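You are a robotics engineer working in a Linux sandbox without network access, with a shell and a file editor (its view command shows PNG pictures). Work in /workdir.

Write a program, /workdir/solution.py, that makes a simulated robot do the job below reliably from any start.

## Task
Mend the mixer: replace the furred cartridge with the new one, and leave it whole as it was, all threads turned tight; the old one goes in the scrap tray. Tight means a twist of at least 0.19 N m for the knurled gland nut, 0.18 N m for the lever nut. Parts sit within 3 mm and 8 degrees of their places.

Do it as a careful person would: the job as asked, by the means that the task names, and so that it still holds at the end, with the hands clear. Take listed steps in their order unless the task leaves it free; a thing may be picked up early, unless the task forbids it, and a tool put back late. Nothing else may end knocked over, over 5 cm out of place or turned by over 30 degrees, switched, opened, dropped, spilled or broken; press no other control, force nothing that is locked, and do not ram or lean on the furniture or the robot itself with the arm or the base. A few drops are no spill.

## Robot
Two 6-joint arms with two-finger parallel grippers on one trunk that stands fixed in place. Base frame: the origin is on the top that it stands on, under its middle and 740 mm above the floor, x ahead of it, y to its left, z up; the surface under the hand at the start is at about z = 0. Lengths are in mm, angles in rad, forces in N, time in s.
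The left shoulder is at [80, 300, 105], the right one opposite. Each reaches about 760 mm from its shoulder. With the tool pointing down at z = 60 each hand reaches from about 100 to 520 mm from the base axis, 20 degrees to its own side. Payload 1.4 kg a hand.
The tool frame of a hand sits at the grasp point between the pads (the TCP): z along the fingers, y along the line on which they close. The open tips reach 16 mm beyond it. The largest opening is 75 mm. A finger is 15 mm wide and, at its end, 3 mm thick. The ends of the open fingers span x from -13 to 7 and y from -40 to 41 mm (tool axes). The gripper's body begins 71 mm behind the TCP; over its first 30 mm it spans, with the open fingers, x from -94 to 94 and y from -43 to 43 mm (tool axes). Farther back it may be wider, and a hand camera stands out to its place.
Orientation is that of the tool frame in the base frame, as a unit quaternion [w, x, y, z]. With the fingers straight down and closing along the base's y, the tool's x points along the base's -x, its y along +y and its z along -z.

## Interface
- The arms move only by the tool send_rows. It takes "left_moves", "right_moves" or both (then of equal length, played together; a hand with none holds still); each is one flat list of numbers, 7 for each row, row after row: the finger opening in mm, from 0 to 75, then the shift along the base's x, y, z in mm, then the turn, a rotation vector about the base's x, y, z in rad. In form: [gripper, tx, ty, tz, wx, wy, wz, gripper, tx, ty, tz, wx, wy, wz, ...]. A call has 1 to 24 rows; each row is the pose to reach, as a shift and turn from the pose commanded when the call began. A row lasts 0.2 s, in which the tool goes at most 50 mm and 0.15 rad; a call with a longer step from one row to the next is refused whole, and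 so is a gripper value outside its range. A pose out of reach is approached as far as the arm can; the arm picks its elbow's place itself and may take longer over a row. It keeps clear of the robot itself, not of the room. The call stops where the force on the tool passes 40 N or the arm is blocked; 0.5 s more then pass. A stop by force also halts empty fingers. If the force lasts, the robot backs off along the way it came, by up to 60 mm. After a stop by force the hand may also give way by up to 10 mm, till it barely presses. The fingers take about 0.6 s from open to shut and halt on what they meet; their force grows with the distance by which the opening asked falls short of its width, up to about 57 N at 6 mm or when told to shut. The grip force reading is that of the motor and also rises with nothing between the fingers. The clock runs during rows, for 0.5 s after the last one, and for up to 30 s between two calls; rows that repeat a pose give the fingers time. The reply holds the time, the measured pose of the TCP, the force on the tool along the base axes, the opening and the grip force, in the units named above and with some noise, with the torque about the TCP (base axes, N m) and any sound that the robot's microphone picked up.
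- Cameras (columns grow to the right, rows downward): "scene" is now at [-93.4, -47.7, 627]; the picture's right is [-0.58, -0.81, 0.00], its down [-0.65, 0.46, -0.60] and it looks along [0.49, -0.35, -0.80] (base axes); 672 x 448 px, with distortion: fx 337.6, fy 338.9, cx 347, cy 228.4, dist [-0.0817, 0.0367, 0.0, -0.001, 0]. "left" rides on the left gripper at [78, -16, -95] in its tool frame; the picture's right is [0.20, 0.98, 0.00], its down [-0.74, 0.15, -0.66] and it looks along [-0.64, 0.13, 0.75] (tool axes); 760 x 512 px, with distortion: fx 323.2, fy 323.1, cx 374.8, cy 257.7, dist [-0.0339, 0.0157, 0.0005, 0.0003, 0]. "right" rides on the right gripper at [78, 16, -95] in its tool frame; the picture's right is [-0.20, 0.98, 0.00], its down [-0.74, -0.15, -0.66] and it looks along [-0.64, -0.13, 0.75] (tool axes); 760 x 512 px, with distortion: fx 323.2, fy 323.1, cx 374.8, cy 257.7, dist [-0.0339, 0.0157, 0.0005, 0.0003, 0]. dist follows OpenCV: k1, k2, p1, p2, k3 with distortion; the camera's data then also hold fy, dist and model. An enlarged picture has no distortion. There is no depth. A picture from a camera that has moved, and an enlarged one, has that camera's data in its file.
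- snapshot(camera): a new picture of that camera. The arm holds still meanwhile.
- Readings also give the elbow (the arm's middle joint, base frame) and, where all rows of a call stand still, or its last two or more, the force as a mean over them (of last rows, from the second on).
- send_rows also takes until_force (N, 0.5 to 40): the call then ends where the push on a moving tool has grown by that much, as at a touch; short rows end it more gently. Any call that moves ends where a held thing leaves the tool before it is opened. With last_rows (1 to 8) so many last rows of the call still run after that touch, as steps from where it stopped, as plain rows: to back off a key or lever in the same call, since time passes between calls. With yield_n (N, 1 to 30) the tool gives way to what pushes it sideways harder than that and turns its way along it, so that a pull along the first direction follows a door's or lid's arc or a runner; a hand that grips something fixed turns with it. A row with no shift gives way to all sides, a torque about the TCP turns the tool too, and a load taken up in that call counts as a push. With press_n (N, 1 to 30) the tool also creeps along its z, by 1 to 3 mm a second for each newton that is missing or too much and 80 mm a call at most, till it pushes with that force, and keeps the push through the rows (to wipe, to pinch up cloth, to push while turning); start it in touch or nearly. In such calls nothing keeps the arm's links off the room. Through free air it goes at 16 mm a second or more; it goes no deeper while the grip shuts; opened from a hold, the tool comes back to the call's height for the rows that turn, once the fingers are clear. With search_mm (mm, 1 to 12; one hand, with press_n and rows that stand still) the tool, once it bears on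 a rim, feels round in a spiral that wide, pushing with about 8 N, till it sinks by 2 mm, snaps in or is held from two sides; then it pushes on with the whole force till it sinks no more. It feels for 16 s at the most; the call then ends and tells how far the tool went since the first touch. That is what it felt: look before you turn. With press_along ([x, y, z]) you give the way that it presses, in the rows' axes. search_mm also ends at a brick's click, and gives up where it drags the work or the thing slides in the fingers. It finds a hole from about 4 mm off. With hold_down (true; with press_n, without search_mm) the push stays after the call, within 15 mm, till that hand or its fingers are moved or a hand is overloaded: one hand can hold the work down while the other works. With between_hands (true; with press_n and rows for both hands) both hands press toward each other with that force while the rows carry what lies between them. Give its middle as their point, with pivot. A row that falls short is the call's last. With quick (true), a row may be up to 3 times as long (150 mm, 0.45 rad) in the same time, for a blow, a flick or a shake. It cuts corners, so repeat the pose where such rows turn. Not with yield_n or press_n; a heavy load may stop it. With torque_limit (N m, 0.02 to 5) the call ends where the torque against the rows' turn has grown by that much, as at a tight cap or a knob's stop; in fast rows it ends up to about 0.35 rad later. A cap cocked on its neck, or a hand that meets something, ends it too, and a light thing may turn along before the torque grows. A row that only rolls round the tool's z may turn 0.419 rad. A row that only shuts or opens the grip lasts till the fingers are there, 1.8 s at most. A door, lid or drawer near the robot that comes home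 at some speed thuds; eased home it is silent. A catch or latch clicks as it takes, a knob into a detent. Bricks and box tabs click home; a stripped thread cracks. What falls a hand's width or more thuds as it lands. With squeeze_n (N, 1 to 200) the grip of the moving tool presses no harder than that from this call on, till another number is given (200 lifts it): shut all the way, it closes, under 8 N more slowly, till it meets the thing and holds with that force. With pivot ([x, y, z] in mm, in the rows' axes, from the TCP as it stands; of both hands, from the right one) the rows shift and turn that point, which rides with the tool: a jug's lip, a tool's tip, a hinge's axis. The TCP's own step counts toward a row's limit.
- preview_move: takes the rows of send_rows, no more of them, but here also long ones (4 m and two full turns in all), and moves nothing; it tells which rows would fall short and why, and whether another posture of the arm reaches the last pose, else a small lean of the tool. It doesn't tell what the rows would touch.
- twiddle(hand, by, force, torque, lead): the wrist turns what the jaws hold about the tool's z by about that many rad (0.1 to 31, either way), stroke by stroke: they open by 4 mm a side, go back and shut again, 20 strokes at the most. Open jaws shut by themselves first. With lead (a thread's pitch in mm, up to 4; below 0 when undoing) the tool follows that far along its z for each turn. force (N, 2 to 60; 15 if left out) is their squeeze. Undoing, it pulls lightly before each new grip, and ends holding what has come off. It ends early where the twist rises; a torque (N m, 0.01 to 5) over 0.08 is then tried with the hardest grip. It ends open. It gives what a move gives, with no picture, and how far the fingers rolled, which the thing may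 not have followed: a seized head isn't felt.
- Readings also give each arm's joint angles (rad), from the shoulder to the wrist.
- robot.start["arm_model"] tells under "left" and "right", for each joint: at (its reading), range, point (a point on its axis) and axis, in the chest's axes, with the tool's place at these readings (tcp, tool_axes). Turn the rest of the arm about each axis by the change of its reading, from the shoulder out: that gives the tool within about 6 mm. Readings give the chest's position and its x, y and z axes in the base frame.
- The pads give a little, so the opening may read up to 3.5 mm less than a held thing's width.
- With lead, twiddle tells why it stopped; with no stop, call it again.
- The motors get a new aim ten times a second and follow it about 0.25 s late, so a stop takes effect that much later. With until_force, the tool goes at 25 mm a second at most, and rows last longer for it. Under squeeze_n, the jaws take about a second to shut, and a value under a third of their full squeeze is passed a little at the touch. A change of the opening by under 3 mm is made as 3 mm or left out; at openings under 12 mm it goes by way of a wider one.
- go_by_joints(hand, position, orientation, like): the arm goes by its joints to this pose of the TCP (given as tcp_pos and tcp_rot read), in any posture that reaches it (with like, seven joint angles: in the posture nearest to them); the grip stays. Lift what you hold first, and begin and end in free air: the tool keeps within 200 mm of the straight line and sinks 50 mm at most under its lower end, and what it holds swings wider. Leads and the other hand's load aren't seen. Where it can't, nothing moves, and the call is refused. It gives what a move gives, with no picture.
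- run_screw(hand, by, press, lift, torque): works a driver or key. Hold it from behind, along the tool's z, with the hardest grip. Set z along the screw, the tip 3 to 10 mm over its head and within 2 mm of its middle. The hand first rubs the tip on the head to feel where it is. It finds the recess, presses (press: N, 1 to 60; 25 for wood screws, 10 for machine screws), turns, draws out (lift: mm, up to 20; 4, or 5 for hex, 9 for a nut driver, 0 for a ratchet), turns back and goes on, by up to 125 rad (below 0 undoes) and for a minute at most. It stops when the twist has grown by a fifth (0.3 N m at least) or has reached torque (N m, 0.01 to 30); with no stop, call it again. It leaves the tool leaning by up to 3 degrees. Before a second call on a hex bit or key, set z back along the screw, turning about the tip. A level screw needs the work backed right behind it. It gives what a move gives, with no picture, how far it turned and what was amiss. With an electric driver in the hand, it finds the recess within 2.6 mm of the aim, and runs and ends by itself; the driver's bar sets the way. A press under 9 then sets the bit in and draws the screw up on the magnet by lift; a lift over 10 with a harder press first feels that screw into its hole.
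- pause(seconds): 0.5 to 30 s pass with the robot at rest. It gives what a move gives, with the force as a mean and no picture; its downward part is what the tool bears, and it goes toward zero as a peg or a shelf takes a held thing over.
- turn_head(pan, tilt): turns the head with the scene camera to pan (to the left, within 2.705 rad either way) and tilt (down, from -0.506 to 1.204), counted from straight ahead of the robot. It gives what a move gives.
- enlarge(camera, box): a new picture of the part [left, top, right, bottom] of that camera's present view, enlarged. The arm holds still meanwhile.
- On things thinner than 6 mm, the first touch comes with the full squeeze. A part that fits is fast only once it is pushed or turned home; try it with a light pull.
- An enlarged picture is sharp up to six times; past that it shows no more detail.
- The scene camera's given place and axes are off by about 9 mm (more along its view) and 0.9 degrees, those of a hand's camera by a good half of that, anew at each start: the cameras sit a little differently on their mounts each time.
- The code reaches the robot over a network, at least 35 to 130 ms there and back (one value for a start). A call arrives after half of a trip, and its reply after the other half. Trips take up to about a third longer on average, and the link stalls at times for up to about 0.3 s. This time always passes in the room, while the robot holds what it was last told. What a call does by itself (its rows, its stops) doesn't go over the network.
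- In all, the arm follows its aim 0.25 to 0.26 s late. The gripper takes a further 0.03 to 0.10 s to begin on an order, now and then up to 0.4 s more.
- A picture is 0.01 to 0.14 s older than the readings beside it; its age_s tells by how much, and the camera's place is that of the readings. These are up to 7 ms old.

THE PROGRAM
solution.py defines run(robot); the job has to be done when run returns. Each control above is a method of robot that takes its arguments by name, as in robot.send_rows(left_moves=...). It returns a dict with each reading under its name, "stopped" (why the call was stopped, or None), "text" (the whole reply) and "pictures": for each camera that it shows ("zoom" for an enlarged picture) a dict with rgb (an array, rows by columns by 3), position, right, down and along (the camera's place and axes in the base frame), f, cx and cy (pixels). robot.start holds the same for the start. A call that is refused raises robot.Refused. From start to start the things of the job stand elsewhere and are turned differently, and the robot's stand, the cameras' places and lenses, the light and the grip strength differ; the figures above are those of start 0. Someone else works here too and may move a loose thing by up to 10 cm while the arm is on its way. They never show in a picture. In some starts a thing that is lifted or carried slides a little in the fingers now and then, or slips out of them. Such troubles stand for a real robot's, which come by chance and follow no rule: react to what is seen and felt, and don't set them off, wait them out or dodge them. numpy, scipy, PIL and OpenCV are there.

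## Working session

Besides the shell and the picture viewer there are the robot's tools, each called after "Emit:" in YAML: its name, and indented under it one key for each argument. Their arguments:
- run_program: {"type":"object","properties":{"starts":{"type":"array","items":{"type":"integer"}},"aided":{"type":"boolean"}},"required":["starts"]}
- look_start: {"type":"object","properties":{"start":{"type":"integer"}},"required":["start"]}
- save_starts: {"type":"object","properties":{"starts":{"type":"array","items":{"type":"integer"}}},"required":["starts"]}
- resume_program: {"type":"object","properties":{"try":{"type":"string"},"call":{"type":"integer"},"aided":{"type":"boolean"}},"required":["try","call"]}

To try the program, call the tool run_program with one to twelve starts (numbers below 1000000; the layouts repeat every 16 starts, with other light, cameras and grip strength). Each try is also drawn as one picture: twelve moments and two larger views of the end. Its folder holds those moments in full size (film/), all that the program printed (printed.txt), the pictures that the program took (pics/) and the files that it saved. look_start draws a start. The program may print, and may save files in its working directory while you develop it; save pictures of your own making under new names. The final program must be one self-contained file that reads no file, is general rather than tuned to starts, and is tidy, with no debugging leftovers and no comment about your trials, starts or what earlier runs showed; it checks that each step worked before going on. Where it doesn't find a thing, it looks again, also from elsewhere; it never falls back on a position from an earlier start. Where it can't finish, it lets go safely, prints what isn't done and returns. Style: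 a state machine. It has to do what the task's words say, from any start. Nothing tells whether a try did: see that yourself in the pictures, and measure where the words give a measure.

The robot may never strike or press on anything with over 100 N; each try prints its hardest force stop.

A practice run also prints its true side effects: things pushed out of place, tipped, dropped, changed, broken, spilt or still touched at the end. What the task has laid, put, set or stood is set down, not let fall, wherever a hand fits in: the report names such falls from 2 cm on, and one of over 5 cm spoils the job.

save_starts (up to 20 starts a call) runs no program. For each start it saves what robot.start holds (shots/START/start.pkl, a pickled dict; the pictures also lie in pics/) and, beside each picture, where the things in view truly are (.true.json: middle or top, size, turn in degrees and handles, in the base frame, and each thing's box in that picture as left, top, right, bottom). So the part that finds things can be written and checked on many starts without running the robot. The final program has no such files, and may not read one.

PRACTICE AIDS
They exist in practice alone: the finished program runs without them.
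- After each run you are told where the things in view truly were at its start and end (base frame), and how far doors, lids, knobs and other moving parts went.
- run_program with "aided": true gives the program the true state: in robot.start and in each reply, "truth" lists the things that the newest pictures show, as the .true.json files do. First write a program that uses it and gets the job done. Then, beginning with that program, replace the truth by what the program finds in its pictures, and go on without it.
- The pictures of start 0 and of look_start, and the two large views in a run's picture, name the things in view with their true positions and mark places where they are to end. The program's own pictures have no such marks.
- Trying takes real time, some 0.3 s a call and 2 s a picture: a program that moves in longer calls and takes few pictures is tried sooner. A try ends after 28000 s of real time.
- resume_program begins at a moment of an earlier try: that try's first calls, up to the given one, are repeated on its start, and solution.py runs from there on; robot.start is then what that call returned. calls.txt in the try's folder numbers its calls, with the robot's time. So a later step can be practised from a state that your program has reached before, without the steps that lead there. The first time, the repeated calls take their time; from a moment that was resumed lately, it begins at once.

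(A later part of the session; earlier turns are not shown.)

```bash
cd /workdir && cat src/j_job.py src/z_main.py
```

```text
# ---------------------------------------------------------------- the job

TIGHT = 0.32         # N m, beyond the wrist's own friction
MOST_TROUBLES = 20
FAILURES = Trouble, ValueError, cv2.error     # the last two come of a picture to which nothing can be fitted


class Job(Hands):
    """The state machine. Each state is a method that returns the next one.

    `chores` are states that are due before all else. The top part is `askew` if it has to come off again;
    the held part is `fumbled` if it has to be put down and gripped anew.
    """

    def __init__(self, robot):
        super().__init__(robot)
        self.chores = [self.find_mixer, self.make_way, self.calibrate, self.survey]
        self.scrapped = self.askew = self.fumbled = False

    def run(self):
        state, troubles = self.decide, 0
        while state:
            try:
                state = state()
            except FAILURES as trouble:
                print(f'{state.__name__}: {trouble}')
                troubles += 1
                state = self.recover if troubles < MOST_TROUBLES else self.give_up

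    def decide(self):
        """Chooses the next state from where the parts are."""
        if self.chores:
            return self.chores[0]
        if self.held is self.old and not self.fumbled:
            return self.scrap
        if self.held:
            return self.fit if self.scrapped and not self.fumbled else self.park
        if self.lost:
            return self.hunt
        if self.toppled():
            return self.right
        if self.undoing() or (self.stack and not self.stack[-1].tight):
            return self.take_hold
        return self.finish if self.scrapped and self.stack == self.wanted else self.fetch

    def undoing(self):
        return self.askew or self.old in self.stack

    def chore_done(self):
        self.chores.pop(0)
        return self.decide

    # States that prepare.

    def find_mixer(self):
        for pan in None, 0.0, -0.6, 0.6:
            view = self.look_at_scene(pan=pan)
            board = board_in_scene(view, self.mixer)
            if board:
                break
        else:
            raise Trouble('the mixer was not found')
        self.mixer.pose = board = sharpen(self.look_at_scene(board(BOARD_CORNERS)), board, BOARD_SHAPES[0], 12)
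        for part in self.stack:
            part.pose = board.raised(part.seat)
        if self.spot([view], self.leaflet, 0.3, 7.0, board.yaw + np.arange(-0.7, 0.7, 0.03)):
            sheet = Solid(self.leaflet.solids[0].corners, PAPER_EDGE, 6.0)
            self.leaflet.pose = sharpen(view, self.leaflet.pose, sheet, 35)
        self.spot([view], self.tray, 0.4, 5.0)
        self.spot([view], self.new, 0.2, 4.0, [0])
        self.spot([view], self.bottle, 0.2, 6.0)
        self.arm = min(self.arms, key=self.awkwardness)
        return self.chore_done

    def make_way(self):
        """Lifts the idle arm and folds it away, with a wide berth, since places are still rough."""
        idle = next(arm for arm in self.arms if arm is not self.arm)

        def merit(tool):
            away = np.linalg.norm(tool.p - self.mixer.pose.p)
            return min(self.room.clearance(idle, [tool], 75, self.room.feet), 60) + 0.3 * min(away, 420)

        yaws = SIDE[idle.hand] * np.arange(0, 1.7, 0.2)
        tools = [hand_at(arm_base(idle.hand) + turn_z(yaw) @ vec(215, 0, 200), yaw, -0.25) for yaw in yaws]
        idle.follow(self.room.lifts(idle, idle.q))
        idle.follow(self.room.route(idle, idle.reach(max(tools, key=merit)), 75, margin=55.0))
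        self.room.things.append(fixture('idle arm', Balls(idle.balls() + [0, 0, 0, 15])))
        return self.chore_done

    def calibrate(self):
        """Learns where the hand truly is from its fingers, the board and the lever nut, seen from several sides."""
        arm, nut, fingers, views = self.arm, self.stack[-1], False, 0
        stands = (0, 185), (-0.8, 172), (-1.5, 162), (0, 160), (0.8, 172), (1.5, 162)
        for _ in self.visit(self.vantage(self.mixer.pose.p, height, 100, roll) for roll, height in stands):
            fingers = fingers or arm.see_fingers()
            view = arm.look()
            if self.see_board(view):
                views += 1
                seen = standing(view, nut, nut.pose, (), 5.0)
                if nut.is_borne_out(view, seen):
                    arm.see_point(view, seen.pose(UP * nut.hold), nut.pose(UP * nut.hold))
        if not fingers or views < 2:
            raise Trouble('the hand camera could not be calibrated')
        shift = arm.error[6:9] * [1, 1, 0]
        arm.error[6:9] -= shift
        for thing in self.mixer, self.tray, self.leaflet, self.bottle, *self.parts:
            thing.pose = thing.pose and thing.pose.moved(-shift)
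        return self.chore_done

    def survey(self):
        """Looks over the table for the tray, the new cartridge and free places."""
        close, far = [], []
        sought = (self.tray, 0.4, 4.0, None), (self.new, 0.2, 3.0, [0]), (self.bottle, 0.3, 5.0, None)
        for asides, pan in ((-0.3, 0.6, 1.5), None), ((2.1, 1.05), -0.9), ((0.15, -1.1), 0.9):
            close += [self.arm.look() for _ in self.visit(map(self.lookout, asides))]
            far.append(self.look_at_scene(pan=pan))
            for thing, least, step, yaws in sought:
                if not self.spot(close, thing, least, step, yaws):
                    self.spot(far, thing, least, step, yaws)
            if close and self.tray.pose and self.new.pose:
                self.map_table(close + far)
                return self.chore_done
        raise Trouble('the scrap tray or the new cartridge was not found')

    # States that take the mixer apart.

    def take_hold(self):
        """Grips the top part of the mixer."""
        part = self.stack[-1]
        self.approach(part, *self.choose_grasp(part, self.tray_places() if part is self.old else ()))
        self.close_on(part)
        if not part.pitch:
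            return self.pull_off
        return self.undo if self.undoing() else self.tighten

    def undo(self):
        """Unscrews a nut in strokes, the last ending where the hand can rise; a light pull tells if it is free."""
        nut = self.stack[-1]
        middle, pitch = self.choose_grasp(nut)
        low, high = self.arc(nut, pitch, middle)
        nut.tight = False
        for _ in range(10):
            left = max(nut.wound + 1.2, 0) - (middle - self.facing(nut))
            strokes = np.ceil(left / max(high - low, 0.1))
            for _ in range(int(strokes)):
                self.screw(nut, high, -1.0)
                self.regrip(nut, high - left / strokes, pitch)
            self.screw(nut, middle, -1.0)
            if self.pull(nut, 6):
                return self.lift_clear
            self.regrip(nut, low, pitch)
        raise Trouble(f'the {nut.name} does not come off')

    def pull_off(self):
        part = self.stack[-1]
        if not self.pull(part, 34):
            raise Trouble(f'the {part.name} is stuck')
        return self.lift_clear

    def lift_clear(self):
        part, self.askew = self.held, False
        clear = Pose(self.seat(part).p + UP * self.clear_height(part), upright(self.held_pose()).R)
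        self.arm.slide(self.hold_over(clear, 0), 8)
        self.check_hold()
        self.withdraw(clear.p[2] + 4)
        if self.is_caught():
            raise Trouble(f'the {part.name} does not come clear')
        return self.decide

    def park(self):
        """Stands the held part on the mat, at a place that is seen to be free."""
        part, place = self.held, self.parking_place(self.held)
        self.travel(self.hold_over(place, SAFE))
        if not self.is_crowded(place.p):
            self.set_down(place)
            self.lost, self.fumbled = part if self.fumbled else None, False
        return self.decide

    def scrap(self):
        """Stands the furred cartridge in the tray."""
        self.find_tray()
        place = self.place_for(self.tray_places(), [self.tray])
        self.travel(self.hold_over(place, SAFE))
        if self.tray_has_moved():
            raise Trouble('the scrap tray is not where it was')
        self.chores.append(self.check_tray)
        self.set_down(place)
        return self.decide

    def check_tray(self):
        self.scrapped = not self.held and self.tray_is_filled()
        self.lost = None if self.held or self.scrapped else self.old
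        return self.chore_done

    # States that put it together.

    def fetch(self):
        """Takes up the part that is due from the table."""
        part = self.wanted[len(self.stack)] if self.scrapped else self.old
        self.locate(part)
        if self.is_crowded(part.pose.p):
            self.locate_neighbours(part)
            self.locate(part)
        self.pick_up(part, self.choose_grasp(part, [self.seat(part)] if self.scrapped else self.tray_places()))
        return self.decide

    def fit(self):
        """Lowers the held part onto the mixer."""
        arm, part = self.arm, self.held
        seat = self.place_for([self.seat(part)], [self.mixer, *self.stack])
        self.travel(self.hold_over(seat, self.clear_height(part)))
        self.see_board()
        if not self.check_hold():
            raise Trouble(f'the {part.name} has shifted in the fingers')
        arm.settle(self.hold_over(seat, self.clear_height(part)), 1.5, 3)
        for gate in part.gates:
            self.pass_gate(seat, gate)
        if part.pitch:
            arm.slide(self.hold_over(seat, 3 * part.pitch - 3), 4)
        else:
            self.press_home(seat)
        self.leave_on_mixer(Pose(np.r_[seat.p[:2], self.held_pose().p[2]], seat.R))
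        if part.pitch:
            return self.start_thread
        self.chores.append(self.check_seat)
        self.let_go(part)
        self.back_off(part)
        return self.decide

    def start_thread(self):
        """Turns the nut back on its thread's start, so that the first stroke forward is a long one."""
        nut = self.stack[-1]
        self.screw(nut, self.arc(nut, pitch_of(self.arm.pose()), self.facing(nut))[1], -1.0, 0.0)
        nut.wound = 0.0
        return self.tighten

    def tighten(self):
        """Screws a nut on in steps that shorten as the twist grows."""
        arm, nut = self.arm, self.stack[-1]
        middle, pitch = self.choose_grasp(nut)
        low, high = self.arc(nut, pitch_of(arm.pose()), self.facing(nut))
        drag, twist, before = [0.06], 0.0, 0.0
        while twist < TIGHT or before < 0.5 * TIGHT:
            if nut.wound > THREAD + 4 * np.pi:
                self.askew, nut.wound = True, 0.0
                raise Trouble(f'the {nut.name} does not get tight')
            step = np.clip(0.8 * (TIGHT - twist), 0.05, 0.25)
            if self.facing(nut) - step < low:
                low, high = self.arc(nut, pitch, middle)
                self.regrip(nut, high, pitch)
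            self.screw(nut, self.facing(nut) - step, -2.0)
            before, twist = twist, arm.torque[2] - np.median(drag)
            if twist < 0.1:
                drag.append(arm.torque[2])
        if nut.wound < THREAD - 2 * np.pi:
            self.askew = True
            raise Trouble(f'the {nut.name} jams before it is home')
        nut.tight = True
        self.chores.append(self.check_seat)
        self.let_go(nut)
        self.swing(nut, middle, pitch)
        self.back_off(nut)
        return self.decide

    def check_seat(self):
        """Sees from above that the top part sits at its height, and where the spindle stands."""
        part = self.stack[-1]
        self.see_board()
        view = self.arm.look(self.mixer.pose(drum(34, part.seat, max(TOP, part.seat + part.height), 8)))
        seen = standing(view, part, part.pose, self.near(part, part.pose.p), 3.0, 0.07)
        spindle = standing(view, self.new, self.new.pose, self.near(self.new, part.pose.p), 2.5, 0.07)
        if spindle.edges > 0.6 and abs(spindle.pose.p[2] - self.new.seat) < 2.5:
            self.new.pose = upright(spindle.pose)
        if seen.edges > 0.5:
            part.pose = upright(seen.pose)
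        self.chore_done()
        if part.pose.p[2] > part.seat + 2.5:
            self.askew = True
            raise Trouble(f'the {part.name} is not home')
        return self.decide

    def finish(self):
        next(self.visit(map(self.lookout, (0.5, 1.0, -0.5, 0.0))), None)
        print('The mixer is mended.')

    # States for when a step has not worked.

    def recover(self):
        """Takes the strain off the hand and draws it back; a part that is caught on the mixer is left there."""
        arm = self.arm
        if not arm:
            return self.decide
        arm.relax()
        if self.held and self.has_slipped():
            self.lost, last = self.held, self.held_pose()
            self.give_over(Pose(self.floor_under(last.p), turn_z(last.yaw)) @ self.lost.rest)
        elif self.fumbled and self.is_caught():
            self.askew = True
            self.leave_on_mixer(upright(self.held_pose()))
        self.fumbled = bool(self.held)
        if not self.held:
            arm.grip(max(arm.opening, arm.width + 18))
        self.withdraw(TOP + 22 if apart(arm.pinch(), self.mixer.pose.p) < 60 else SAFE)
        if self.is_caught():
            raise Trouble(f'the {self.held.name} is caught on the mixer')
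        if arm.adrift:
            arm.resume_aim()
        return self.decide

    def hunt(self):
        """Looks for the lost part: on the mixer, in the tray or on the table."""
        part, last = self.lost.whole, self.lost.pose.p
        if part.pose and apart(last, self.mixer.pose.p) < 30 and self.find_on_mixer(part):
            self.stack.append(part)
            self.askew, part.wound = True, 0.0
        elif part is self.old and self.tray_is_filled():
            self.scrapped = True
            part.put_at(self.tray_places()[0])
        elif not self.search(part, last):
            raise Trouble(f'the {part.name} was not found')
        self.lost = None
        return self.decide

    def right(self):
        """Takes up a toppled part, to set it down turned by a quarter, or elsewhere if the hand cannot lean to it."""
        part = self.toppled()
        self.locate_neighbours(part)
        grasp, self.fumbled = self.righting_grasp(part), True
        if grasp and not part.period:
            part.pose = Pose(part.pose.p, turn_z(grasp[0]))
        self.pick_up(part, grasp or self.choose_grasp(part))
        if grasp:
            self.held, self.grip = part.righted, self.grip @ part.frame
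        return self.decide

    def give_up(self):
        """Lets go safely and tells what is left to do."""
        for step in self.recover, self.put_by, self.recover, self.put_by:
            try:
                step()
            except FAILURES as trouble:
                print(f'give_up: {trouble}')
        left = ['the furred cartridge is not in the tray'] * (not self.scrapped)
        left += [f'the {part.name} is not fitted' for part in self.wanted if part not in self.stack]
        left += [f'the {part.name} is not tight' for part in self.stack if not part.tight]
        left += [f'the {part.name} is not home' for part in self.stack[-1:] if self.askew]
        print('Not done:', '; '.join(left) or 'the hand is not known to be clear')

    def put_by(self):
        """Parks the part that is still held, if any."""
        while self.held:
            self.park()


def run(robot):
    Job(robot).run()
```

```bash
cd /workdir && cat dev/harness.py; ls src; cat src/h_*.py src/i_*.py | head -520
```

```text
import pickle, base64, time, builtins, traceback, sys
np.set_printoptions(precision=2, suppress=True, linewidth=200)
TRACE=[]; REC=[None]
def print(*a,end='\n'):
    TRACE.append(' '.join(map(str,a))+end)
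def say(*a):
    print(*a); builtins.print(*a)
def flush(): open('trace.txt','w').write(''.join(TRACE))
class Rec:
    def __init__(s, robot, n=0): s.r=robot; s.Refused=robot.Refused; s.start=robot.start; s.n=n; s.log=[]; s.truth={}; s.keep('start',{},robot.start); REC[0]=s
    def keep(s,name,kw,r):
        d={k:v for k,v in r.items() if k!='pictures'}
        d['pictures']={k:{a:b for a,b in v.items() if a!='rgb'} for k,v in r.get('pictures',{}).items()}
        s.clock=r.get('clock',getattr(s,'clock',0)); s.last=r
        t=r.get('truth')
        if t: s.truth.update({x['name']:x for x in (t['things'] if isinstance(t,dict) else t) if 'centre' in x})
        f=sys._getframe(2); st=[]
        while f and len(st)<9: st.append(f.f_code.co_name); f=f.f_back
        s.log.append((s.n,name,kw,d,st))
    def __getattr__(s,name):
        if name.startswith('__'): raise AttributeError(name)
        def f(**kw):
            s.n+=1
            try: r=getattr(s.r,name)(**kw)
            except s.Refused as e: say('   [%d] refused'%s.n,name,e); raise
            s.keep(name,kw,r)
            x=[l for l in r['text'].split('\n') if l and not l.startswith(('clock','left_','right_','chest','head')) and 'joints allow' not in l and 'stops so far' not in l and not l.startswith('truth')]
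            if name=='send_rows':
                if x or r['stopped']: say('   [%d]'%s.n,str(r['stopped'] or x)[:200])
            elif name not in('snapshot','enlarge'): print('   [%d]'%s.n,name,r['stopped'],str(x)[:200])
            return r
        return f
    def save(s): pickle.dump(s.log,open('log.pkl','wb')); flush()
def save_view(name,view):
    cv2.imwrite(name+'.jpg',np.clip(view.image,0,255).astype(np.uint8)[...,::-1],[cv2.IMWRITE_JPEG_QUALITY,97,cv2.IMWRITE_JPEG_SAMPLING_FACTOR,cv2.IMWRITE_JPEG_SAMPLING_FACTOR_444])
    pickle.dump((view.pose.p,view.pose.R,view.focal,view.centre,view.lens,cv2.imencode('.png',view.blind)[1]),open(name+'.cam','wb'))
def load_view(name):
    import os
    name=name[:-4] if name[-4]=='.' else name
    p,R,f,c,k,*b=pickle.load(open(name+'.cam','rb'))
    v=View(dict(f=f[0],fy=f[1],cx=c[0],cy=c[1],dist=k,rgb=cv2.imread(name+('.png' if os.path.exists(name+'.png') else '.jpg'))[...,::-1]),Pose(p,R))
    if b: v.blind=cv2.imdecode(b[0],0)
    return v
def deg(x): return np.degrees(x)
def overlay(v,th,pose,others=(),text=''):
    im=np.clip(v.image,0,255).astype(np.uint8).copy(); im[v.blind>0]=im[v.blind>0]//2+40
    L=th.outline(v,pose,others)
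    for p in np.clip(v.pixels(pose(L.points)),-99,9999): cv2.circle(im,tuple(np.int32(p*16)),20,(255,0,255),-1,cv2.LINE_AA,4)
    cv2.putText(im,text,(8,26),0,.8,(255,255,0),2)
    return im[...,::-1]
D=np.array([1,1,1,57.3,57.3,57.3])
a_geom.py
b_vision.py
c_things.py
d_arm.py
e_room.py
f_sight.py
g_bench.py
h_watch.py
i_hands.py
j_job.py
z_main.py


# ---------------------------------------------------------------- going to look

class Watch(Bench):
    """Takes the hand through free air, and keeps what is known up to date from the cameras.

    A `lost` part has slipped away, or is not seen where it was.
    """

    def __init__(self, robot):
        super().__init__(robot)
        self.scene, self.lost = Eye(self.link, 'scene'), None

    def withdraw(self, level):
        """Raises the hand straight, as far as it can go, till it and what it holds are at this level."""
        arm = self.arm
        lowest = self.held_pose().p[2] if self.held else arm.pinch()[2]
        for height in np.arange(level - lowest, 8, -8):
            if joint_room(arm.solve(arm.pose().raised(height))) > 0.03:
                arm.rise(height)
                break

    def travel(self, tool, opening=75.0):
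        """Takes the hand to a pose; unless it holds a part, it opens so far on the way."""
        arm = self.arm
        if apart(tool.p, arm.pose().p) > 70:
            self.withdraw(SAFE)
        arm.opening = arm.opening if self.held else opening
        arm.follow(self.room.route(arm, arm.reach(tool), max(arm.opening, arm.width), self.load()))
        arm.check_arrival(tool)

    def visit(self, tools):
        """Takes the hand to each of these poses that exists, in turn."""
        for tool in filter(None, tools):
            self.travel(tool)
            yield tool

    def tour(self, point):
        """Takes the hand to see a point's surroundings from several sides, and then the whole table."""
        yield from self.visit(self.vantage(point, 150, 100, roll) for roll in (0, -0.8, 0.8))
        yield from self.visit(map(self.lookout, (-1.1, -0.3, 0.6, 1.5)))

    def look_at_scene(self, points=None, pan=None):
        if pan is not None:
            self.link.call('turn_head', pan=pan, tilt=0.95)
        view = self.scene.take(None, points, margin=20)
        for arm in self.arms:
            cover_balls(view, arm.balls(), 8)
        return view

    def look_past_held(self):
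        view = self.arm.look()
        if self.held:
            view.cover(self.held_pose()(self.held.corners), 3)
        return view

    def look_for_strangers(self, margin, but=()):
        """A picture with all known things but the board blanked out, and the cells at which it shows no mat."""
        view = self.look_past_held()
        for thing in self.room.standing([self.room.table, *but]):
            for solid in thing.solids[thing is self.mixer:]:
                view.cover(thing.pose(solid.corners), margin)
        pixels = view.pixels(self.cells + 6 * UP)
        return view, view.shows(pixels) & ~is_mat(view.colours(pixels))

    def is_crowded(self, point):
        """Whether something has come onto the mat near this point; its place no longer counts as free."""
        strange = self.look_for_strangers(10)[1] & (self.free > 15) & (apart(self.cells, point) < 75)
        if strange.sum() < 4:
            return False
        self.free = np.minimum(self.free, spacing(~strange) - 20)
        return True

    def spot(self, views, thing, least, step, yaws=None):
        """Notes where a thing is, by its colours, if the views show it."""
        score, pose = thing.scan(views, vec(260, -80), 740, step, yaws)
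        if score > least:
            thing.pose = pose
        return score > least

    def map_table(self, views):
        """Notes where the views show bare mat."""
        ticks = np.arange(-600, 601, CELL)
        self.cells = (arm_base(self.arm.hand) + block(ticks, ticks, (0,))).reshape(len(ticks), -1, 3)
        mat = np.zeros(self.cells.shape[:2], bool)
        for view in views:
            pixels = view.pixels(self.cells)
            mat |= view.shows(pixels) & is_mat(view.colours(pixels))
        if self.leaflet.pose:
            mat &= self.leaflet.pose.inverse()(self.cells)[..., 0] < 60
        mat = cv2.medianBlur(mat.astype(np.uint8), 3) > 0
        self.free = spacing(mat) - spacing(~mat)

    def find(self, part, swing=0.1, reach=9.0):
        """Notes the exact pose of a part on the table; it is lost if the picture doesn't show it near its last one."""
        view = self.arm.look(part.pose(part.corners), margin=40)
        seen = resting(view, part, part.pose, self.near(part, part.pose.p), reach, swing)
        if not part.is_borne_out(view, seen):
            self.lost = part
            raise Trouble(f'the {part.name} is not where it was')
        crosswise = part is self.new and ribs_lie_crosswise(view, seen.pose)
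        part.pose = seen.pose @ Pose(R=turn_z(np.pi / 2 * crosswise))

    def is_hidden(self, part, point, tool):
        """Whether a part at this point is out of the hand camera's view, or behind something, with the tool here."""
        camera, view, middle = tool @ self.arm.mount(), self.arm.eye.first, point + UP * part.height / 2
        sight = np.linspace(middle, camera.p, 30)
        gap = min(thing.distance(sight).min() for thing in self.room.standing(part.whole.postures))
        return gap < 8 or not view.shows(view.pixels(middle, camera), 40)

    def close_looks(self, part, point):
        """Takes the hand to see a part at this point of the table from one side after another."""
        height, extent = max(part.height + 45, SAFE), np.abs(part.corners[:, :2]).max() + 10
        tools = filter(None, (self.vantage(point, height, extent, roll) for roll in (0, -0.8, 0.8, -1.5, 1.5)))
        return self.visit(sorted(tools, key=lambda tool: self.is_hidden(part, point, tool)))

    def locate(self, part):
        next(self.close_looks(part, part.pose.p), None)
        self.find(part, part.swing, 18.0)

    def locate_neighbours(self, part):
        """Finds anew the loose things round a part."""
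        for other in self.near(part, part.pose.p, 170):
            if other not in (self.mixer, self.old, *self.stack):
                self.locate(other)
        if apart(self.tray.pose.p, part.pose.p) < 170:
            self.find_tray()

    def examine(self, part, point, stands):
        """The posture and the pose of a part near this point, as seen from these stands; None if it isn't there."""
        others, guesses, scores, found = self.near(part, point), [], 0, None
        extent = max(apart(posture.corners, 0).max() for posture in part.postures)
        for _ in stands:
            view = self.arm.look(point + drum(extent + 15, 0, part.height, 8))
            guesses = guesses or [(posture, pose) for posture in part.postures
                                  for pose in distinct(candidates(view, posture, [point]), same_turn)]
            sightings = [resting(view, posture, pose, others, 9.0, posture.swing) for posture, pose in guesses]
            scores = scores + np.array([seen.edges for seen in sightings])
            best, seen = guesses[scores.argmax()][0], sightings[scores.argmax()]
            core = seen.pose(best.solids[0].core)
            shown = view.shows(view.pixels(core)).mean() > 0.7
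            clashes = any(other.distance(core).min() <= -2 for other in others)
            if clashes or not (shown and best.is_borne_out(view, seen)):
                return None
            found = best, seen.pose
        return found

    def clues(self, part, last):
        """Points at which a part may be: under its last one, and then wherever something strange looks like it."""
        yield self.floor_under(last)
        for tool in self.tour(last):
            view, strange = self.look_for_strangers(6, part.postures)
            strange = self.cells[strange & (self.free > -40)]
            tiles = [self.floor_under(tile) for tile in last + square_of_shifts(600, 40)
                     if (apart(strange, tile) < 45).sum() > 2]
            poses = [pose for posture in part.postures
                     for pose in distinct(candidates(view, posture, tiles), same_place)[:2]]
            glimpses = [self.examine(part, self.floor_under(pose.p), [tool]) for pose in distinct(poses, same_place)]
            yield from (self.floor_under(pose.p) for _, pose in filter(None, glimpses))

    def search(self, part, last):
        """Whether a part can be found on the table; notes its posture and its pose."""
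        for point in self.clues(part, last):
            found = self.examine(part, point, itertools.islice(self.close_looks(part, point), 2))
            if found:
                found[0].put_at(found[1])
                return True
        return False

    def find_on_mixer(self, part):
        """Whether a part that has slipped is caught on the mixer; notes its pose."""
        seat, rise = Pose(self.seat(part).p, turn_z(part.pose.yaw)), self.clear_height(part)
        tilted = [seat.swung(lean, seat(UP * part.hold)) for lean in square_of_shifts(0.3, 0.1)]
        shifts, others = block((-1.5, 0, 1.5), (-1.5, 0, 1.5), np.arange(0, rise - 5)), [self.mixer, *self.stack]
        for _ in self.visit(self.vantage(seat.p, TOP + 35, 0, roll) for roll in (0, 0.8)):
            self.see_board()
            view = self.arm.look(seat(np.vstack([part.corners, part.corners + UP * rise])))
            for start in part.sweep(view, tilted, shifts, others)[:3]:
                seen = part.sight(view, start, doubt((1.5, 1.5, 1.5), 0.04, 0.05), (1.5, 1, 0.6, 0.4), others)
                if part.is_borne_out(view, seen):
                    part.pose = upright(seen.pose)
                    return True
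        return False

    def find_tray(self):
        """Notes the tray's place; returns the view that shows it."""
        for _ in self.tour(self.tray.pose.p):
            view = self.look_past_held()
            score, pose = self.tray.scan([view], self.tray.pose.p, 240, 3.0, pull=0.002)
            if score > 0.35:
                self.tray.pose = pose
                return view
        raise Trouble('the scrap tray was not found')

    def tray_has_moved(self):
        """Whether mat shows well inside the tray's place, or its red well outside; a part of it in view will do."""
        view, grid = self.look_for_strangers(6, [self.tray])[0], square_of_shifts(130, 5)
        pixels, out = view.pixels(self.tray.pose(grid + 18 * UP)), np.abs(grid).max(1)
        colours = view.colours(pixels)
        wrong = (is_mat(colours) & (out < 38)) | (is_red(colours) & (out > 88))
        return (view.shows(pixels) & wrong).sum() > 8

    def tray_is_filled(self):
        view = self.find_tray()
        pixels = view.pixels(self.tray.pose(square_of_shifts(40, 4) + 10 * UP))
        return (view.shows(pixels) & ~is_red(view.colours(pixels))).mean() > 0.12

    def see_board(self, view=None):
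        """Corrects the hand's place from what shows of the mixer's board."""
        view = view or self.look_past_held()
        blind = view.blind.copy()
        for thing in [self.mixer, *self.stack]:
            for solid in thing.solids[2 * (thing is self.mixer):]:
                view.cover(thing.pose(solid.corners), 2)
        seen = self.arm.see_board(view, self.mixer.pose)
        view.blind = blind
        return seen

    def has_slipped(self):
        """Whether the held part is gone; over the mixer, the fingers may have shut on the spindle instead."""
        over = self.arm.pinch() - self.mixer.pose.p
        return self.arm.width < (self.held.width - 6 if apart(over, 0) < 15 and over[2] < TOP + 10 else 3.5)

    def check_hold(self):
        """Sees how the held part lies in the fingers; tells whether that shows."""
        arm, part = self.arm, self.held
        if self.has_slipped():
            raise Trouble(f'the {part.name} slipped out')
        view = arm.look(self.held_pose()(part.corners), margin=30)
        tool, pose = arm.pose(), self.held_pose()
        axes = turn_z(heading(tool))
        tilted = [pose.swung(axes[:, 1] * lean, tool(PINCH)) for lean in np.arange(-0.42, 0.43, 0.06)]
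        swept = part.sweep(view, tilted, block(np.arange(-7, 8), (0,), np.arange(-16, 8)) @ axes.T)[0]
        spread = doubt((1.5, 0.5, 1.5), (0.01, 0.03), 0.04 if part.period else 0.001, axes)
        kept, moved = (part.sight(view, start, spread, (1.5, 1, 0.6, 0.4), self.stack) for start in (pose, swept))
        seen = moved if moved.edges > kept.edges + 0.08 else kept
        if seen.edges > 0.4:
            self.grip = tool.inverse() @ seen.pose
        return seen.edges > 0.4


# ---------------------------------------------------------------- handling the parts

class Hands(Watch):
    """The motions that touch a part."""

    def approach(self, part, yaw, pitch):
        """Brings the open fingers round a part, looking at it from above and from close by."""
        arm = self.arm
        self.travel(hand_at(np.r_[part.pose.p[:2], self.hover_height(part)], yaw, pitch), part.opening)
        for close in (False, True):
            if part in self.stack:
                self.see_board()
            else:
                self.find(part, reach=6.0 if close else 10.0)
            if part.period > np.pi:
                yaw += wrap(part.pose.yaw - yaw, np.pi)
            tool = hand_at(part.pose(UP * part.hold), yaw, pitch)
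            if not close:
                arm.settle(tool.raised(arm.pose().p[2] - tool.p[2]), 2.0, 3)
                arm.slide(tool)
        arm.settle(tool, 0.7)

    def close_on(self, part):
        arm = self.arm
        if abs(arm.grip(0, part.squeeze) - part.width + 1) > 3.5:
            raise Trouble(f'the fingers missed the {part.name}')
        across, miss = arm.pose().R[:, 1], arm.pinch() - part.pose(UP * part.hold)
        self.grip = arm.pose().inverse() @ part.pose.moved(across * (across @ miss))

    def take_up(self, part):
        self.held, self.arm.burden, part.pose = part, part.weight, None
        self.stack = [other for other in self.stack if other is not part]

    def pick_up(self, part, grasp):
        """Lifts a part off the table; the fingers square it up."""
        self.approach(part, *grasp)
        self.close_on(part)
        self.take_up(part)
        axis = self.grip.R[:, 2]
        self.grip = self.grip.swung(axis[1] * np.cross([0, 1, 0], axis), PINCH)
        self.arm.rise(25)
        self.check_hold()

    def give_over(self, pose):
        """Notes that the held part now stands by itself, at this pose."""
        self.held.pose, self.held, self.arm.burden = pose, None, 0.0

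    def leave_on_mixer(self, pose):
        part = self.held
        self.give_over(pose)
        self.stack.append(part)
        part.wound, part.tight = 0.0, not part.pitch

    def is_caught(self):
        """Whether the held part is on the mixer still."""
        if not self.held:
            return False
        over = self.held_pose().p - self.seat(self.held).p
        return apart(over, 0) < 10 and over[2] < self.clear_height(self.held) - 9

    def let_go(self, part):
        self.arm.relax(rows=1)
        self.arm.grip(part.opening)

    def back_off(self, part):
        self.arm.rise(self.hover_height(part) - 2 - self.arm.pinch()[2])

    def pull(self, part, most):
        """Pulls at the top part, harder by steps up to so many N, and takes it up if it comes."""
        arm, start = self.arm, self.arm.pose()
        push = done = 0.0
        while push <= most:
            arm.slide(start.raised(done + 7), 8, push=push + part.weight)
            gained, done = arm.pose().p[2] - start.p[2] - done, arm.pose().p[2] - start.p[2]
            if done > 4.5 + push / 2 and (arm.force[2] > -8 or done > part.gates[-1] + 3):
                self.take_up(part)
                return True
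            push += 3.0 * (gained < 2)
        arm.relax()
        return False

    def yaws_to(self, nut, yaw):
        return np.linspace(self.facing(nut), yaw, int(abs(yaw - self.facing(nut)) / 0.1) + 2)[1:]

    def swing(self, nut, yaw, pitch):
        """Swings the open hand round a nut to this yaw."""
        tools = [hand_at(nut.pose(UP * nut.hold), y, pitch) for y in self.yaws_to(nut, yaw)]
        self.arm.follow([self.arm.reach(tool) for tool in tools], swing=0.24)
        return tools[-1]

    def regrip(self, nut, yaw, pitch):
        self.let_go(nut)
        tool = self.swing(nut, yaw, pitch)
        self.see_board()
        self.arm.settle(tool, 1.2, 4)
        self.close_on(nut)

    def screw(self, nut, yaw, push, lead=1.0):
        """Turns the gripped nut till the hand faces this yaw, following its thread."""
        arm, first = self.arm, self.facing(nut)
        angles = self.yaws_to(nut, yaw) - self.facing(nut, nut.pose @ self.grip.inverse())
        rises = np.maximum(lead * nut.pitch * angles / (2 * np.pi), nut.seat - nut.pose.p[2])
        poses = [nut.pose.moved(vec(0, 0, rise, 0, 0, angle)) for rise, angle in zip(rises, angles)]
        arm.follow([arm.reach(pose @ self.grip.inverse()) for pose in poses], swing=0.12, push=push)
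        nut.pose, nut.wound = poses[-1], nut.wound + first - self.facing(nut)

    def hold_over(self, place, height):
        """The pose of the tool that holds the part so far above a place."""
        return (place @ carriage(self.held, self.grip)).raised(height)

    def pass_gate(self, seat, gate):
        """Lowers the held part through a narrow place, trying round about if it lands on the rim."""
        arm, part = self.arm, self.held
        shifts = np.vstack([np.zeros((2, 3)), circle(0.9, 0, 4), circle(1.8, 0, 5)])
        for attempt, (shift, twist) in enumerate(zip(shifts, itertools.cycle((0, 0, 0.05, -0.05)))):
            arm.slide(self.hold_over(seat, gate + 4), 8)
            if attempt or gate == part.gates[0]:
                self.see_board()
                self.check_hold()
            tool = self.hold_over(seat.moved(np.r_[shift, 0, 0, twist * (part.period > 0)]), 0)
            arm.settle(tool.raised(gate + 3), 0.4)
            arm.rise(tool.p[2] + gate - 5 - arm.pose().p[2], 3)
            if arm.pose().p[2] < tool.p[2] + gate - 2:
                return
        raise Trouble(f'the {part.name} does not go on')

    def press_home(self, seat):
        """Presses the held part down, harder by steps, till it is at its seat; the lever needs a firm push."""
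        arm, tool = self.arm, self.hold_over(seat, 0)
        for push in np.arange(0, 33, 4):
            arm.slide(tool.raised(-2), 5, push=-push)
            if arm.pose().p[2] < tool.p[2] + 1.0 and push >= self.held.push:
                break

    def set_down(self, place):
        """Lowers the held part from above a place till it stands, and lets go."""
        arm, part = self.arm, self.held
        arm.slide(self.hold_over(place, 32), 20)
        self.check_hold()
        tool = self.hold_over(place, 0)
        arm.slide(tool.raised(6), 8)
        for depth in (3, 7, 11):
            arm.slide(tool.raised(-depth), 4)
            if arm.pose().p[2] > tool.p[2] - depth + 2.5:
                break
        standing_at = upright(self.held_pose())
        standing_at.p[2] = np.clip(standing_at.p[2], place.p[2] - 6, place.p[2] + 6)
        self.give_over(standing_at @ part.rest)
        self.let_go(part)
        self.back_off(part)
```

```bash
cd /workdir && ls runs | tail -30; ls runs/036_start315; cat runs/036_start315/printed.txt; tail -60 runs/036_start315/calls.txt | cut -c1-220
```

```text
033_start206
033_start208
033_start209
033_start212
033_start214
033_start215
035_start162
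035_start168
035_start200
035_start213
035_start216
035_start222
035_start226
035_start229
035_start232
035_start238
035_start242
035_start258
036_start304
036_start305
036_start306
036_start309
036_start310
036_start311
036_start312
036_start313
036_start315
036_start317
036_start318
036_start319
calls.txt
film
film.png
pics
printed.txt
solution.py
tighten: stopped in row 3 (right hand): the held thing left the tool; the commanded pose is now the measured one
The mixer is mended.
872 1199.9 s send_rows
873 1201.2 s send_rows
874 1202.6 s send_rows
875 1204.2 s send_rows
876 1205.5 s send_rows
877 1206.9 s send_rows
878 1208.4 s send_rows
879 1209.8 s send_rows
880 1211.1 s send_rows
881 1212.5 s send_rows
882 1213.8 s send_rows
883 1214.6 s send_rows
884 1215.5 s send_rows
885 1218.3 s send_rows
886 1218.3 s snapshot
887 1219.5 s send_rows
888 1221.0 s send_rows
889 1222.6 s send_rows
890 1224.1 s send_rows
891 1225.5 s send_rows
892 1226.8 s send_rows
893 1228.2 s send_rows
894 1229.5 s send_rows
895 1230.9 s send_rows
896 1232.2 s send_rows
897 1233.6 s send_rows
898 1234.9 s send_rows
899 1236.3 s send_rows
900 1237.7 s send_rows
901 1239.0 s send_rows
902 1240.5 s send_rows
903 1241.9 s send_rows
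904 1243.1 s send_rows
905 1244.4 s send_rows
906 1245.9 s send_rows
907 1247.3 s send_rows
908 1248.7 s send_rows
909 1250.0 s send_rows
910 1250.8 s send_rows
911 1251.7 s send_rows
912 1254.5 s send_rows
913 1254.7 s snapshot
914 1255.9 s send_rows
915 1256.8 s send_rows
916 1258.2 s send_rows
917 1259.5 s send_rows
918 1260.7 s send_rows
919 1261.8 s send_rows
920 1263.2 s send_rows
921 1264.5 s send_rows
922 1265.7 s send_rows
923 1266.8 s send_rows
924 1268.2 s send_rows
925 1269.0 s send_rows
926 1269.9 s send_rows
927 1271.6 s send_rows
928 1273.2 s send_rows
929 1273.2 s snapshot
930 1273.3 s enlarge
931 1276.3 s send_rows
```

```bash
cd /workdir && cat src/d_arm.py
```

```text
# ---------------------------------------------------------------- the arms

class Trouble(Exception):
    """A step did not work."""


class Link:
    """The robot, with its refusals turned into Trouble."""

    def __init__(self, robot):
        self.robot, self.start = robot, robot.start

    def call(self, name, **arguments):
        try:
            return getattr(self.robot, name)(**arguments)
        except self.robot.Refused as refusal:
            raise Trouble(f'{name} was refused: {refusal}')


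class Eye:
    """One camera: takes pictures, whole or enlarged, and balances their colours."""

    def __init__(self, link, name):
        self.link, self.name = link, name
        self.first = View(link.start['pictures'][name])
        self.gain = self.first.balance(np.ones(3, np.float32))

    def take(self, pose=None, points=None, margin=12.0, most=4.0):
        """A picture from the camera at this pose, enlarged up to `most` times around the points if given."""
        picture, whole = None, self.first.size
        if points is not None:
            pixels = np.clip(self.first.pixels(points, pose), 0, whole)
            size = whole * max(((np.ptp(pixels, axis=0) + 2 * margin) / whole).max(), 1 / most)
            if size[0] < 0.8 * whole[0]:
                corner = np.clip((pixels.min(0) + pixels.max(0) - size) / 2, 0, whole - size)
                box = np.r_[corner, corner + size].round().tolist()
                picture = self.link.call('enlarge', camera=self.name, box=box)['pictures']['zoom']
        view = View(picture or self.link.call('snapshot', camera=self.name)['pictures'][self.name])
        self.gain = view.balance(self.gain)
        return view


class Arm:
    """One arm. It learns from its camera where the hand truly is, and leads its joints through their friction.

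    `error` holds the six joints' offsets, the shift of the arm's foot, the camera's shift and turn on its
    mount, and the six joints' present play; `spread` is its covariance. `aim` is what the motors were last told.
    """

    PLAY = vec(3.0, 1.5, 1.5, 2.5, 2.5, 2.5) * 1e-3
    FRICTION = vec(7, 6.7, 15.3, 6.5, 9.4, 8) * 1e-3
    PULSE_NOISE = vec(1.2, 1.8, 1.8, 1.2, 1.2, 2.0) * 1e-3
    STIFFNESS = vec(80, 80, 80, 5, 5, 5)
    LAG_ROWS = vec(0, 0, 0, 1.1, 1.1, 1.0)

    def __init__(self, link, hand):
        self.link, self.hand = link, hand
        self.eye = Eye(link, hand)
        self.read(link.start)
        self.told_mount = forward(hand, self.q).inverse() @ self.eye.first.pose
        self.error = np.zeros(21)
        self.spread = np.diag(np.r_[[0.03] * 6, 12, 12, 1.5, [7] * 3, [0.011] * 3, self.PLAY] ** 2)
        self.breakaway = np.array([vec(4, 5, 5, 8, 7, 4), vec(4, 3, 4, 8, 7, 4)]) * 1e-3
        self.aim, self.seen_at, self.sense = self.q, self.q, np.zeros(6)
        self.opening, self.burden, self.adrift = 75.0, 0.0, False

    # Where the hand is.

    def read(self, reply):
        got = {name: np.array(reply[f'{self.hand}_{name}'], float)
               for name in ('joint angles', 'tcp_pos', 'tcp_rot', 'force', 'wrist_torque', 'gripper_width')}
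        self.q = got['joint angles'][[0, 1, 3, 4, 5, 6]]
        self.refine(Pose(got['tcp_pos'], from_quaternion(got['tcp_rot'])), 0.5, 0.01)
        self.force, self.torque, self.width = got['force'], got['wrist_torque'], float(got['gripper_width'])

    def refine(self, tool, share, most):
        solved = inverse(self.hand, tool)
        if solved is not None and np.abs(solved - self.q).max() < most:
            self.q = self.q + share * (solved - self.q)

    def pose(self, q=None, error=None):
        """Where the tool truly is."""
        e = self.error if error is None else error
        return forward(self.hand, (self.q if q is None else q) + e[:6] + e[15:]).moved(e[6:9])

    def pinch(self):
        return self.pose()(PINCH)

    def mount(self, error=None):
        return nominal_mount(self.hand).moved((self.error if error is None else error)[9:15])

    def camera(self, error=None):
        return self.pose(None, error) @ self.mount(error)

    def balls(self, q=None, opening=None):
        q, opening = self.q if q is None else q, self.width if opening is None else opening
        return balls(self.hand, q + self.error[:6], opening) + np.r_[self.error[6:9], 0]

    def solve(self, pose):
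        q = inverse(self.hand, pose.moved(-self.error[6:9]))
        return None if q is None else q - self.error[:6] - self.error[15:]

    def reach(self, pose):
        q = self.solve(pose)
        if joint_room(q) < 0.01:
            raise Trouble('a pose is out of reach')
        return q

    def azimuth(self, point):
        way = point - arm_base(self.hand)
        return np.arctan2(way[1], way[0])

    # What its camera teaches.

    def look(self, points=None, **how):
        """A picture with the camera's true pose, and with the fingers blanked out."""
        view = self.eye.take(self.camera(), points, **how)
        self.refine(view.pose @ self.told_mount.inverse(), 1.0, 0.1)
        view.pose = self.camera()
        for corners in finger_corners(self.width):
            view.cover(self.pose()(corners), 0.8)
        return view

    def learn(self, measure, target, weight, floor, most=90.0):
        """Kalman update from a measured pose, if credible; measure(error) predicts it, weight is its information."""
        noise = np.linalg.inv(weight + np.diag([1e-4] * 3 + [1.0] * 3)) + np.diag(np.repeat(floor, 3) ** 2)
        error = self.error
        for _ in range(3):
            miss, slope = jacobian(lambda e: measure(e).minus(target), error)
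            surprise, trust = miss - slope @ (error - self.error), np.linalg.inv(slope @ self.spread @ slope.T + noise)
            gain = self.spread @ slope.T @ trust
            error = self.error - gain @ surprise
        if surprise @ trust @ surprise > most:
            return False
        keep = np.eye(21) - gain @ slope
        self.error, self.spread = error, keep @ self.spread @ keep.T + gain @ noise @ gain.T
        return True

    def see_fingers(self):
        """Finds how the camera sits on its mount from the outline of the open fingers."""
        view, mount = self.eye.take(), self.mount()
        fit = Fit(view, lambda x, p: view.pixels(p, mount.moved(x)), finger_outline(self.width),
                  np.diag([15] * 3 + [0.025] * 3) ** 2, (16, 12, 8, 4, 2, 1, 0.6), 2.6)
        return fit.share.mean() > 0.75 and self.learn(self.mount, mount.moved(fit.x), 4 * fit.weight, (0.15, 0.001))

    def loosen_play(self):
        """A joint that has moved may have taken up its play anew."""
        fresh = np.clip(np.abs(self.q - self.seen_at) / 0.01, 0.3, 1)
        keep = np.r_[np.ones(15), np.sqrt(1 - fresh ** 2)]
        self.error = self.error * keep
        self.spread = self.spread * np.outer(keep, keep) + np.diag(np.r_[np.zeros(15), fresh * self.PLAY] ** 2)
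        self.seen_at = self.q

    def see_board(self, view, board):
        """Corrects the hand's place, and the view's, from the board in it."""
        self.loosen_play()
        camera = self.camera()
        slope = jacobian(lambda e: self.camera(e).minus(camera), self.error)[1]
        spread = slope @ self.spread @ slope.T + np.diag([0.3] * 3 + [0.001] * 3) ** 2

        def fitted(shapes, reaches, start=None):
            return Fit(view, lambda x, p: view.pixels(board(p), camera.moved(x)), shapes, 4 * spread, reaches,
                       view.pixels_per_mm(board.p), start)

        fits = [fitted(BOARD_SHAPES, FINE)]
        if fits[0].share[0] < 0.8:
            for shift in square_of_shifts(50 if spread[0, 0] > 100 else 0, 25):
                rough = fitted(BOARD_SHAPES[:1] + BOARD_SHAPES[5:], COARSE, np.r_[shift, 0, 0, 0])
                fits.append(fitted(BOARD_SHAPES, FINE, rough.x))
        fit = max(fits, key=lambda tried: tried.count.sum())
        if fit.count.sum() < 40 or fit.share[0] < 0.5:
            return False
        alone = np.linalg.solve(fit.weight + 1e-3 * np.linalg.inv(spread), np.linalg.solve(fit.spread, fit.x))
        learnt = self.learn(self.camera, camera.moved(alone), fit.weight, (0.05, 0.0003))
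        view.pose = self.camera()
        return learnt

    def see_point(self, view, seems, point):
        """Corrects the hand's place, and the view's, from a known point that seems to lie elsewhere."""
        relative, ray = view.pose.inverse() @ Pose(seems), unit(seems - view.pose.p)
        weight = np.kron(np.diag([1, 0]), np.eye(3) - 0.97 * np.outer(ray, ray)) / 0.3 ** 2
        self.learn(lambda e: self.camera(e) @ relative, Pose(point), weight, (0.2, 0.0003), 12.0)
        view.pose = self.camera()

    # How it moves.

    def slope(self, q):
        """How the pinch shifts and turns with each joint."""
        here = self.pose(q) @ Pose(PINCH)
        return jacobian(lambda x: (self.pose(x) @ Pose(PINCH)).minus(here), q, 1e-6)[1]

    def flex(self, q, push=0.0):
        """How far the aim must lie beyond q to bear the burden and to push upward so hard."""
        if not (push or self.burden):
            return np.zeros(6)
        return self.slope(q)[2] * (push + self.burden) / 1000 / self.STIFFNESS

    def friction(self, q):
        """How far each joint trails its aim; the shoulder's friction grows with its load."""
        return self.FRICTION + vec(0, abs(0.0153 * np.sin(q[1]) + 0.0084), 0, 0, 0, 0)

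    def send(self, aims, quick=False, **options):
        """Sends joint aims as rows, with more between them where a step would be too long."""
        rows, last, options = [], self.aim, {**options, 'quick': True} if quick else options
        for aim in np.clip(aims, JOINT_MIN + 0.006, JOINT_MAX - 0.006):
            gap = forward(self.hand, aim).minus(forward(self.hand, last))
            count = int(max(np.linalg.norm(gap[:3]) / 46, np.linalg.norm(gap[3:]) / 0.14) / (3 if quick else 1)) + 1
            rows += [last + (aim - last) * (i + 1) / count for i in range(count)]
            last = aim
        for i in range(0, len(rows), 24):
            start, some = forward(self.hand, self.aim), rows[i:i + 24]
            moves = np.concatenate([np.r_[self.opening, forward(self.hand, q).minus(start)] for q in some]).tolist()
            reply = self.link.call('send_rows', **{f'{self.hand}_moves': moves}, **options)
            self.read(reply)
            self.aim = some[-1]
            if reply['stopped'] or 'out of reach' in reply['text']:
                self.aim, self.sense, self.adrift = self.q, np.zeros(6), True
                raise Trouble(reply['stopped'] or 'the arm fell short of a pose')

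    def resume_aim(self):
        """Makes the commanded pose known again, in free air, after a stop has left it adrift."""
        q, pose = self.q, forward(self.hand, self.q)
        self.aim, self.sense = q, np.zeros(6)
        self.read(self.link.call('go_by_joints', hand=self.hand, position=pose.p.tolist(),
                                 orientation=to_quaternion(pose.R), like=np.insert(q, 2, 0).tolist()))
        self.adrift = False

    def follow(self, path, stride=30.0, swing=0.1, push=0.0):
        """Leads the joints along a path in eased stretches, each aimed ahead by its friction and its lag.

        A row goes at most `stride` mm and `swing` rad.
        """
        path = np.array([self.q, *path])
        poses = [forward(self.hand, q) for q in path]
        gaps = np.array([b.minus(a) for a, b in zip(poses, poses[1:])])
        costs = np.max([np.linalg.norm(gaps[:, :3], axis=1) / stride, np.linalg.norm(gaps[:, 3:], axis=1) / swing,
                        np.abs(np.diff(path, axis=0)).max(1) / swing], axis=0)
        marks = np.r_[0, np.cumsum(costs + 1e-9)]
        stretches = int(marks[-1] / 19) + 1
        count = int(marks[-1] / stretches + 2.5)
        ease = np.minimum(np.minimum(np.arange(count) + 1, count - np.arange(count)), 3)
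        for stretch in range(stretches):
            along = (stretch + np.r_[0, np.cumsum(ease) / ease.sum(), 1]) * marks[-1] / stretches
            qs, aims = np.stack([np.interp(along, marks, column) for column in path.T], 1), []
            for before, q, after in zip(qs, qs[1:], [*qs[2:], qs[-1]]):
                self.sense = np.where(np.abs(q - before) > 2e-4, np.sign(q - before), self.sense)
                ahead = self.sense * self.friction(q) + self.LAG_ROWS * (after - before) / 2
                aims.append(q + self.flex(q, push) + ahead)
            self.send(aims, quick=swing > 0.12)

    def check_arrival(self, goal):
        miss = self.pose().minus(goal)
        if np.linalg.norm(miss[:3]) > 14 or np.linalg.norm(miss[3:]) > 0.12:
            raise Trouble('something holds the hand back')

    def slide(self, goal, stride=12.0, push=0.0):
        """Moves the tool along a straight line."""
        start = self.pose()
        way = goal.minus(start)
        count = int(max(np.linalg.norm(way[:3]) / 10, np.linalg.norm(way[3:]) / 0.1)) + 1
        self.follow([self.reach(start.moved(way * (i + 1) / count)) for i in range(count)], stride, push=push)

    def rise(self, height, stride=12.0):
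        self.slide(self.pose().raised(height), stride)

    def settle(self, goal, within=0.5, rounds=6):
        """Nudges the tool to within so many mm of a pose. Each pulse is a little off, so few joints are pulsed."""
        slope, scale = self.slope(self.reach(goal)), vec(1, 1, 0.4, 40, 40, 25)
        slope, joints = slope * scale[:, None], np.arange(6)
        scatter = (np.linalg.norm(slope, axis=0) * self.PULSE_NOISE) ** 2
        for _ in range(rounds):
            miss = (goal @ Pose(PINCH)).minus(self.pose() @ Pose(PINCH)) * scale
            if np.linalg.norm(miss) < within:
                return
            tries = []
            for used in itertools.product((0, 1), repeat=6):
                step = np.linalg.pinv(slope * used) @ miss * used
                tries.append((np.sum((miss - slope @ step) ** 2) + scatter @ used, step))
            step = min(tries, key=lambda pair: pair[0])[1]
            if not step.any():
                return
            target, sense, side = self.q + step, np.sign(step), (step > 0).astype(int)
            rest = target + self.flex(target)
            self.send([rest + sense * (self.friction(target) + self.breakaway[side, joints])] * 2 + [rest])
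            self.sense = np.zeros(6)
            self.breakaway[side, joints] += np.clip(0.4 * (target - self.q) * sense, -0.003, 0.003)
            self.breakaway = np.clip(self.breakaway, -0.003, 0.016)

    def relax(self, rows=2):
        """Comes to rest where it is, without strain."""
        self.sense = np.zeros(6)
        self.send([self.q + self.flex(self.q)] * rows)

    def grip(self, opening, squeeze=None):
        self.opening = float(min(opening, 75))
        self.send([self.aim], **({'squeeze_n': squeeze} if squeeze else {}))
        return self.width
```

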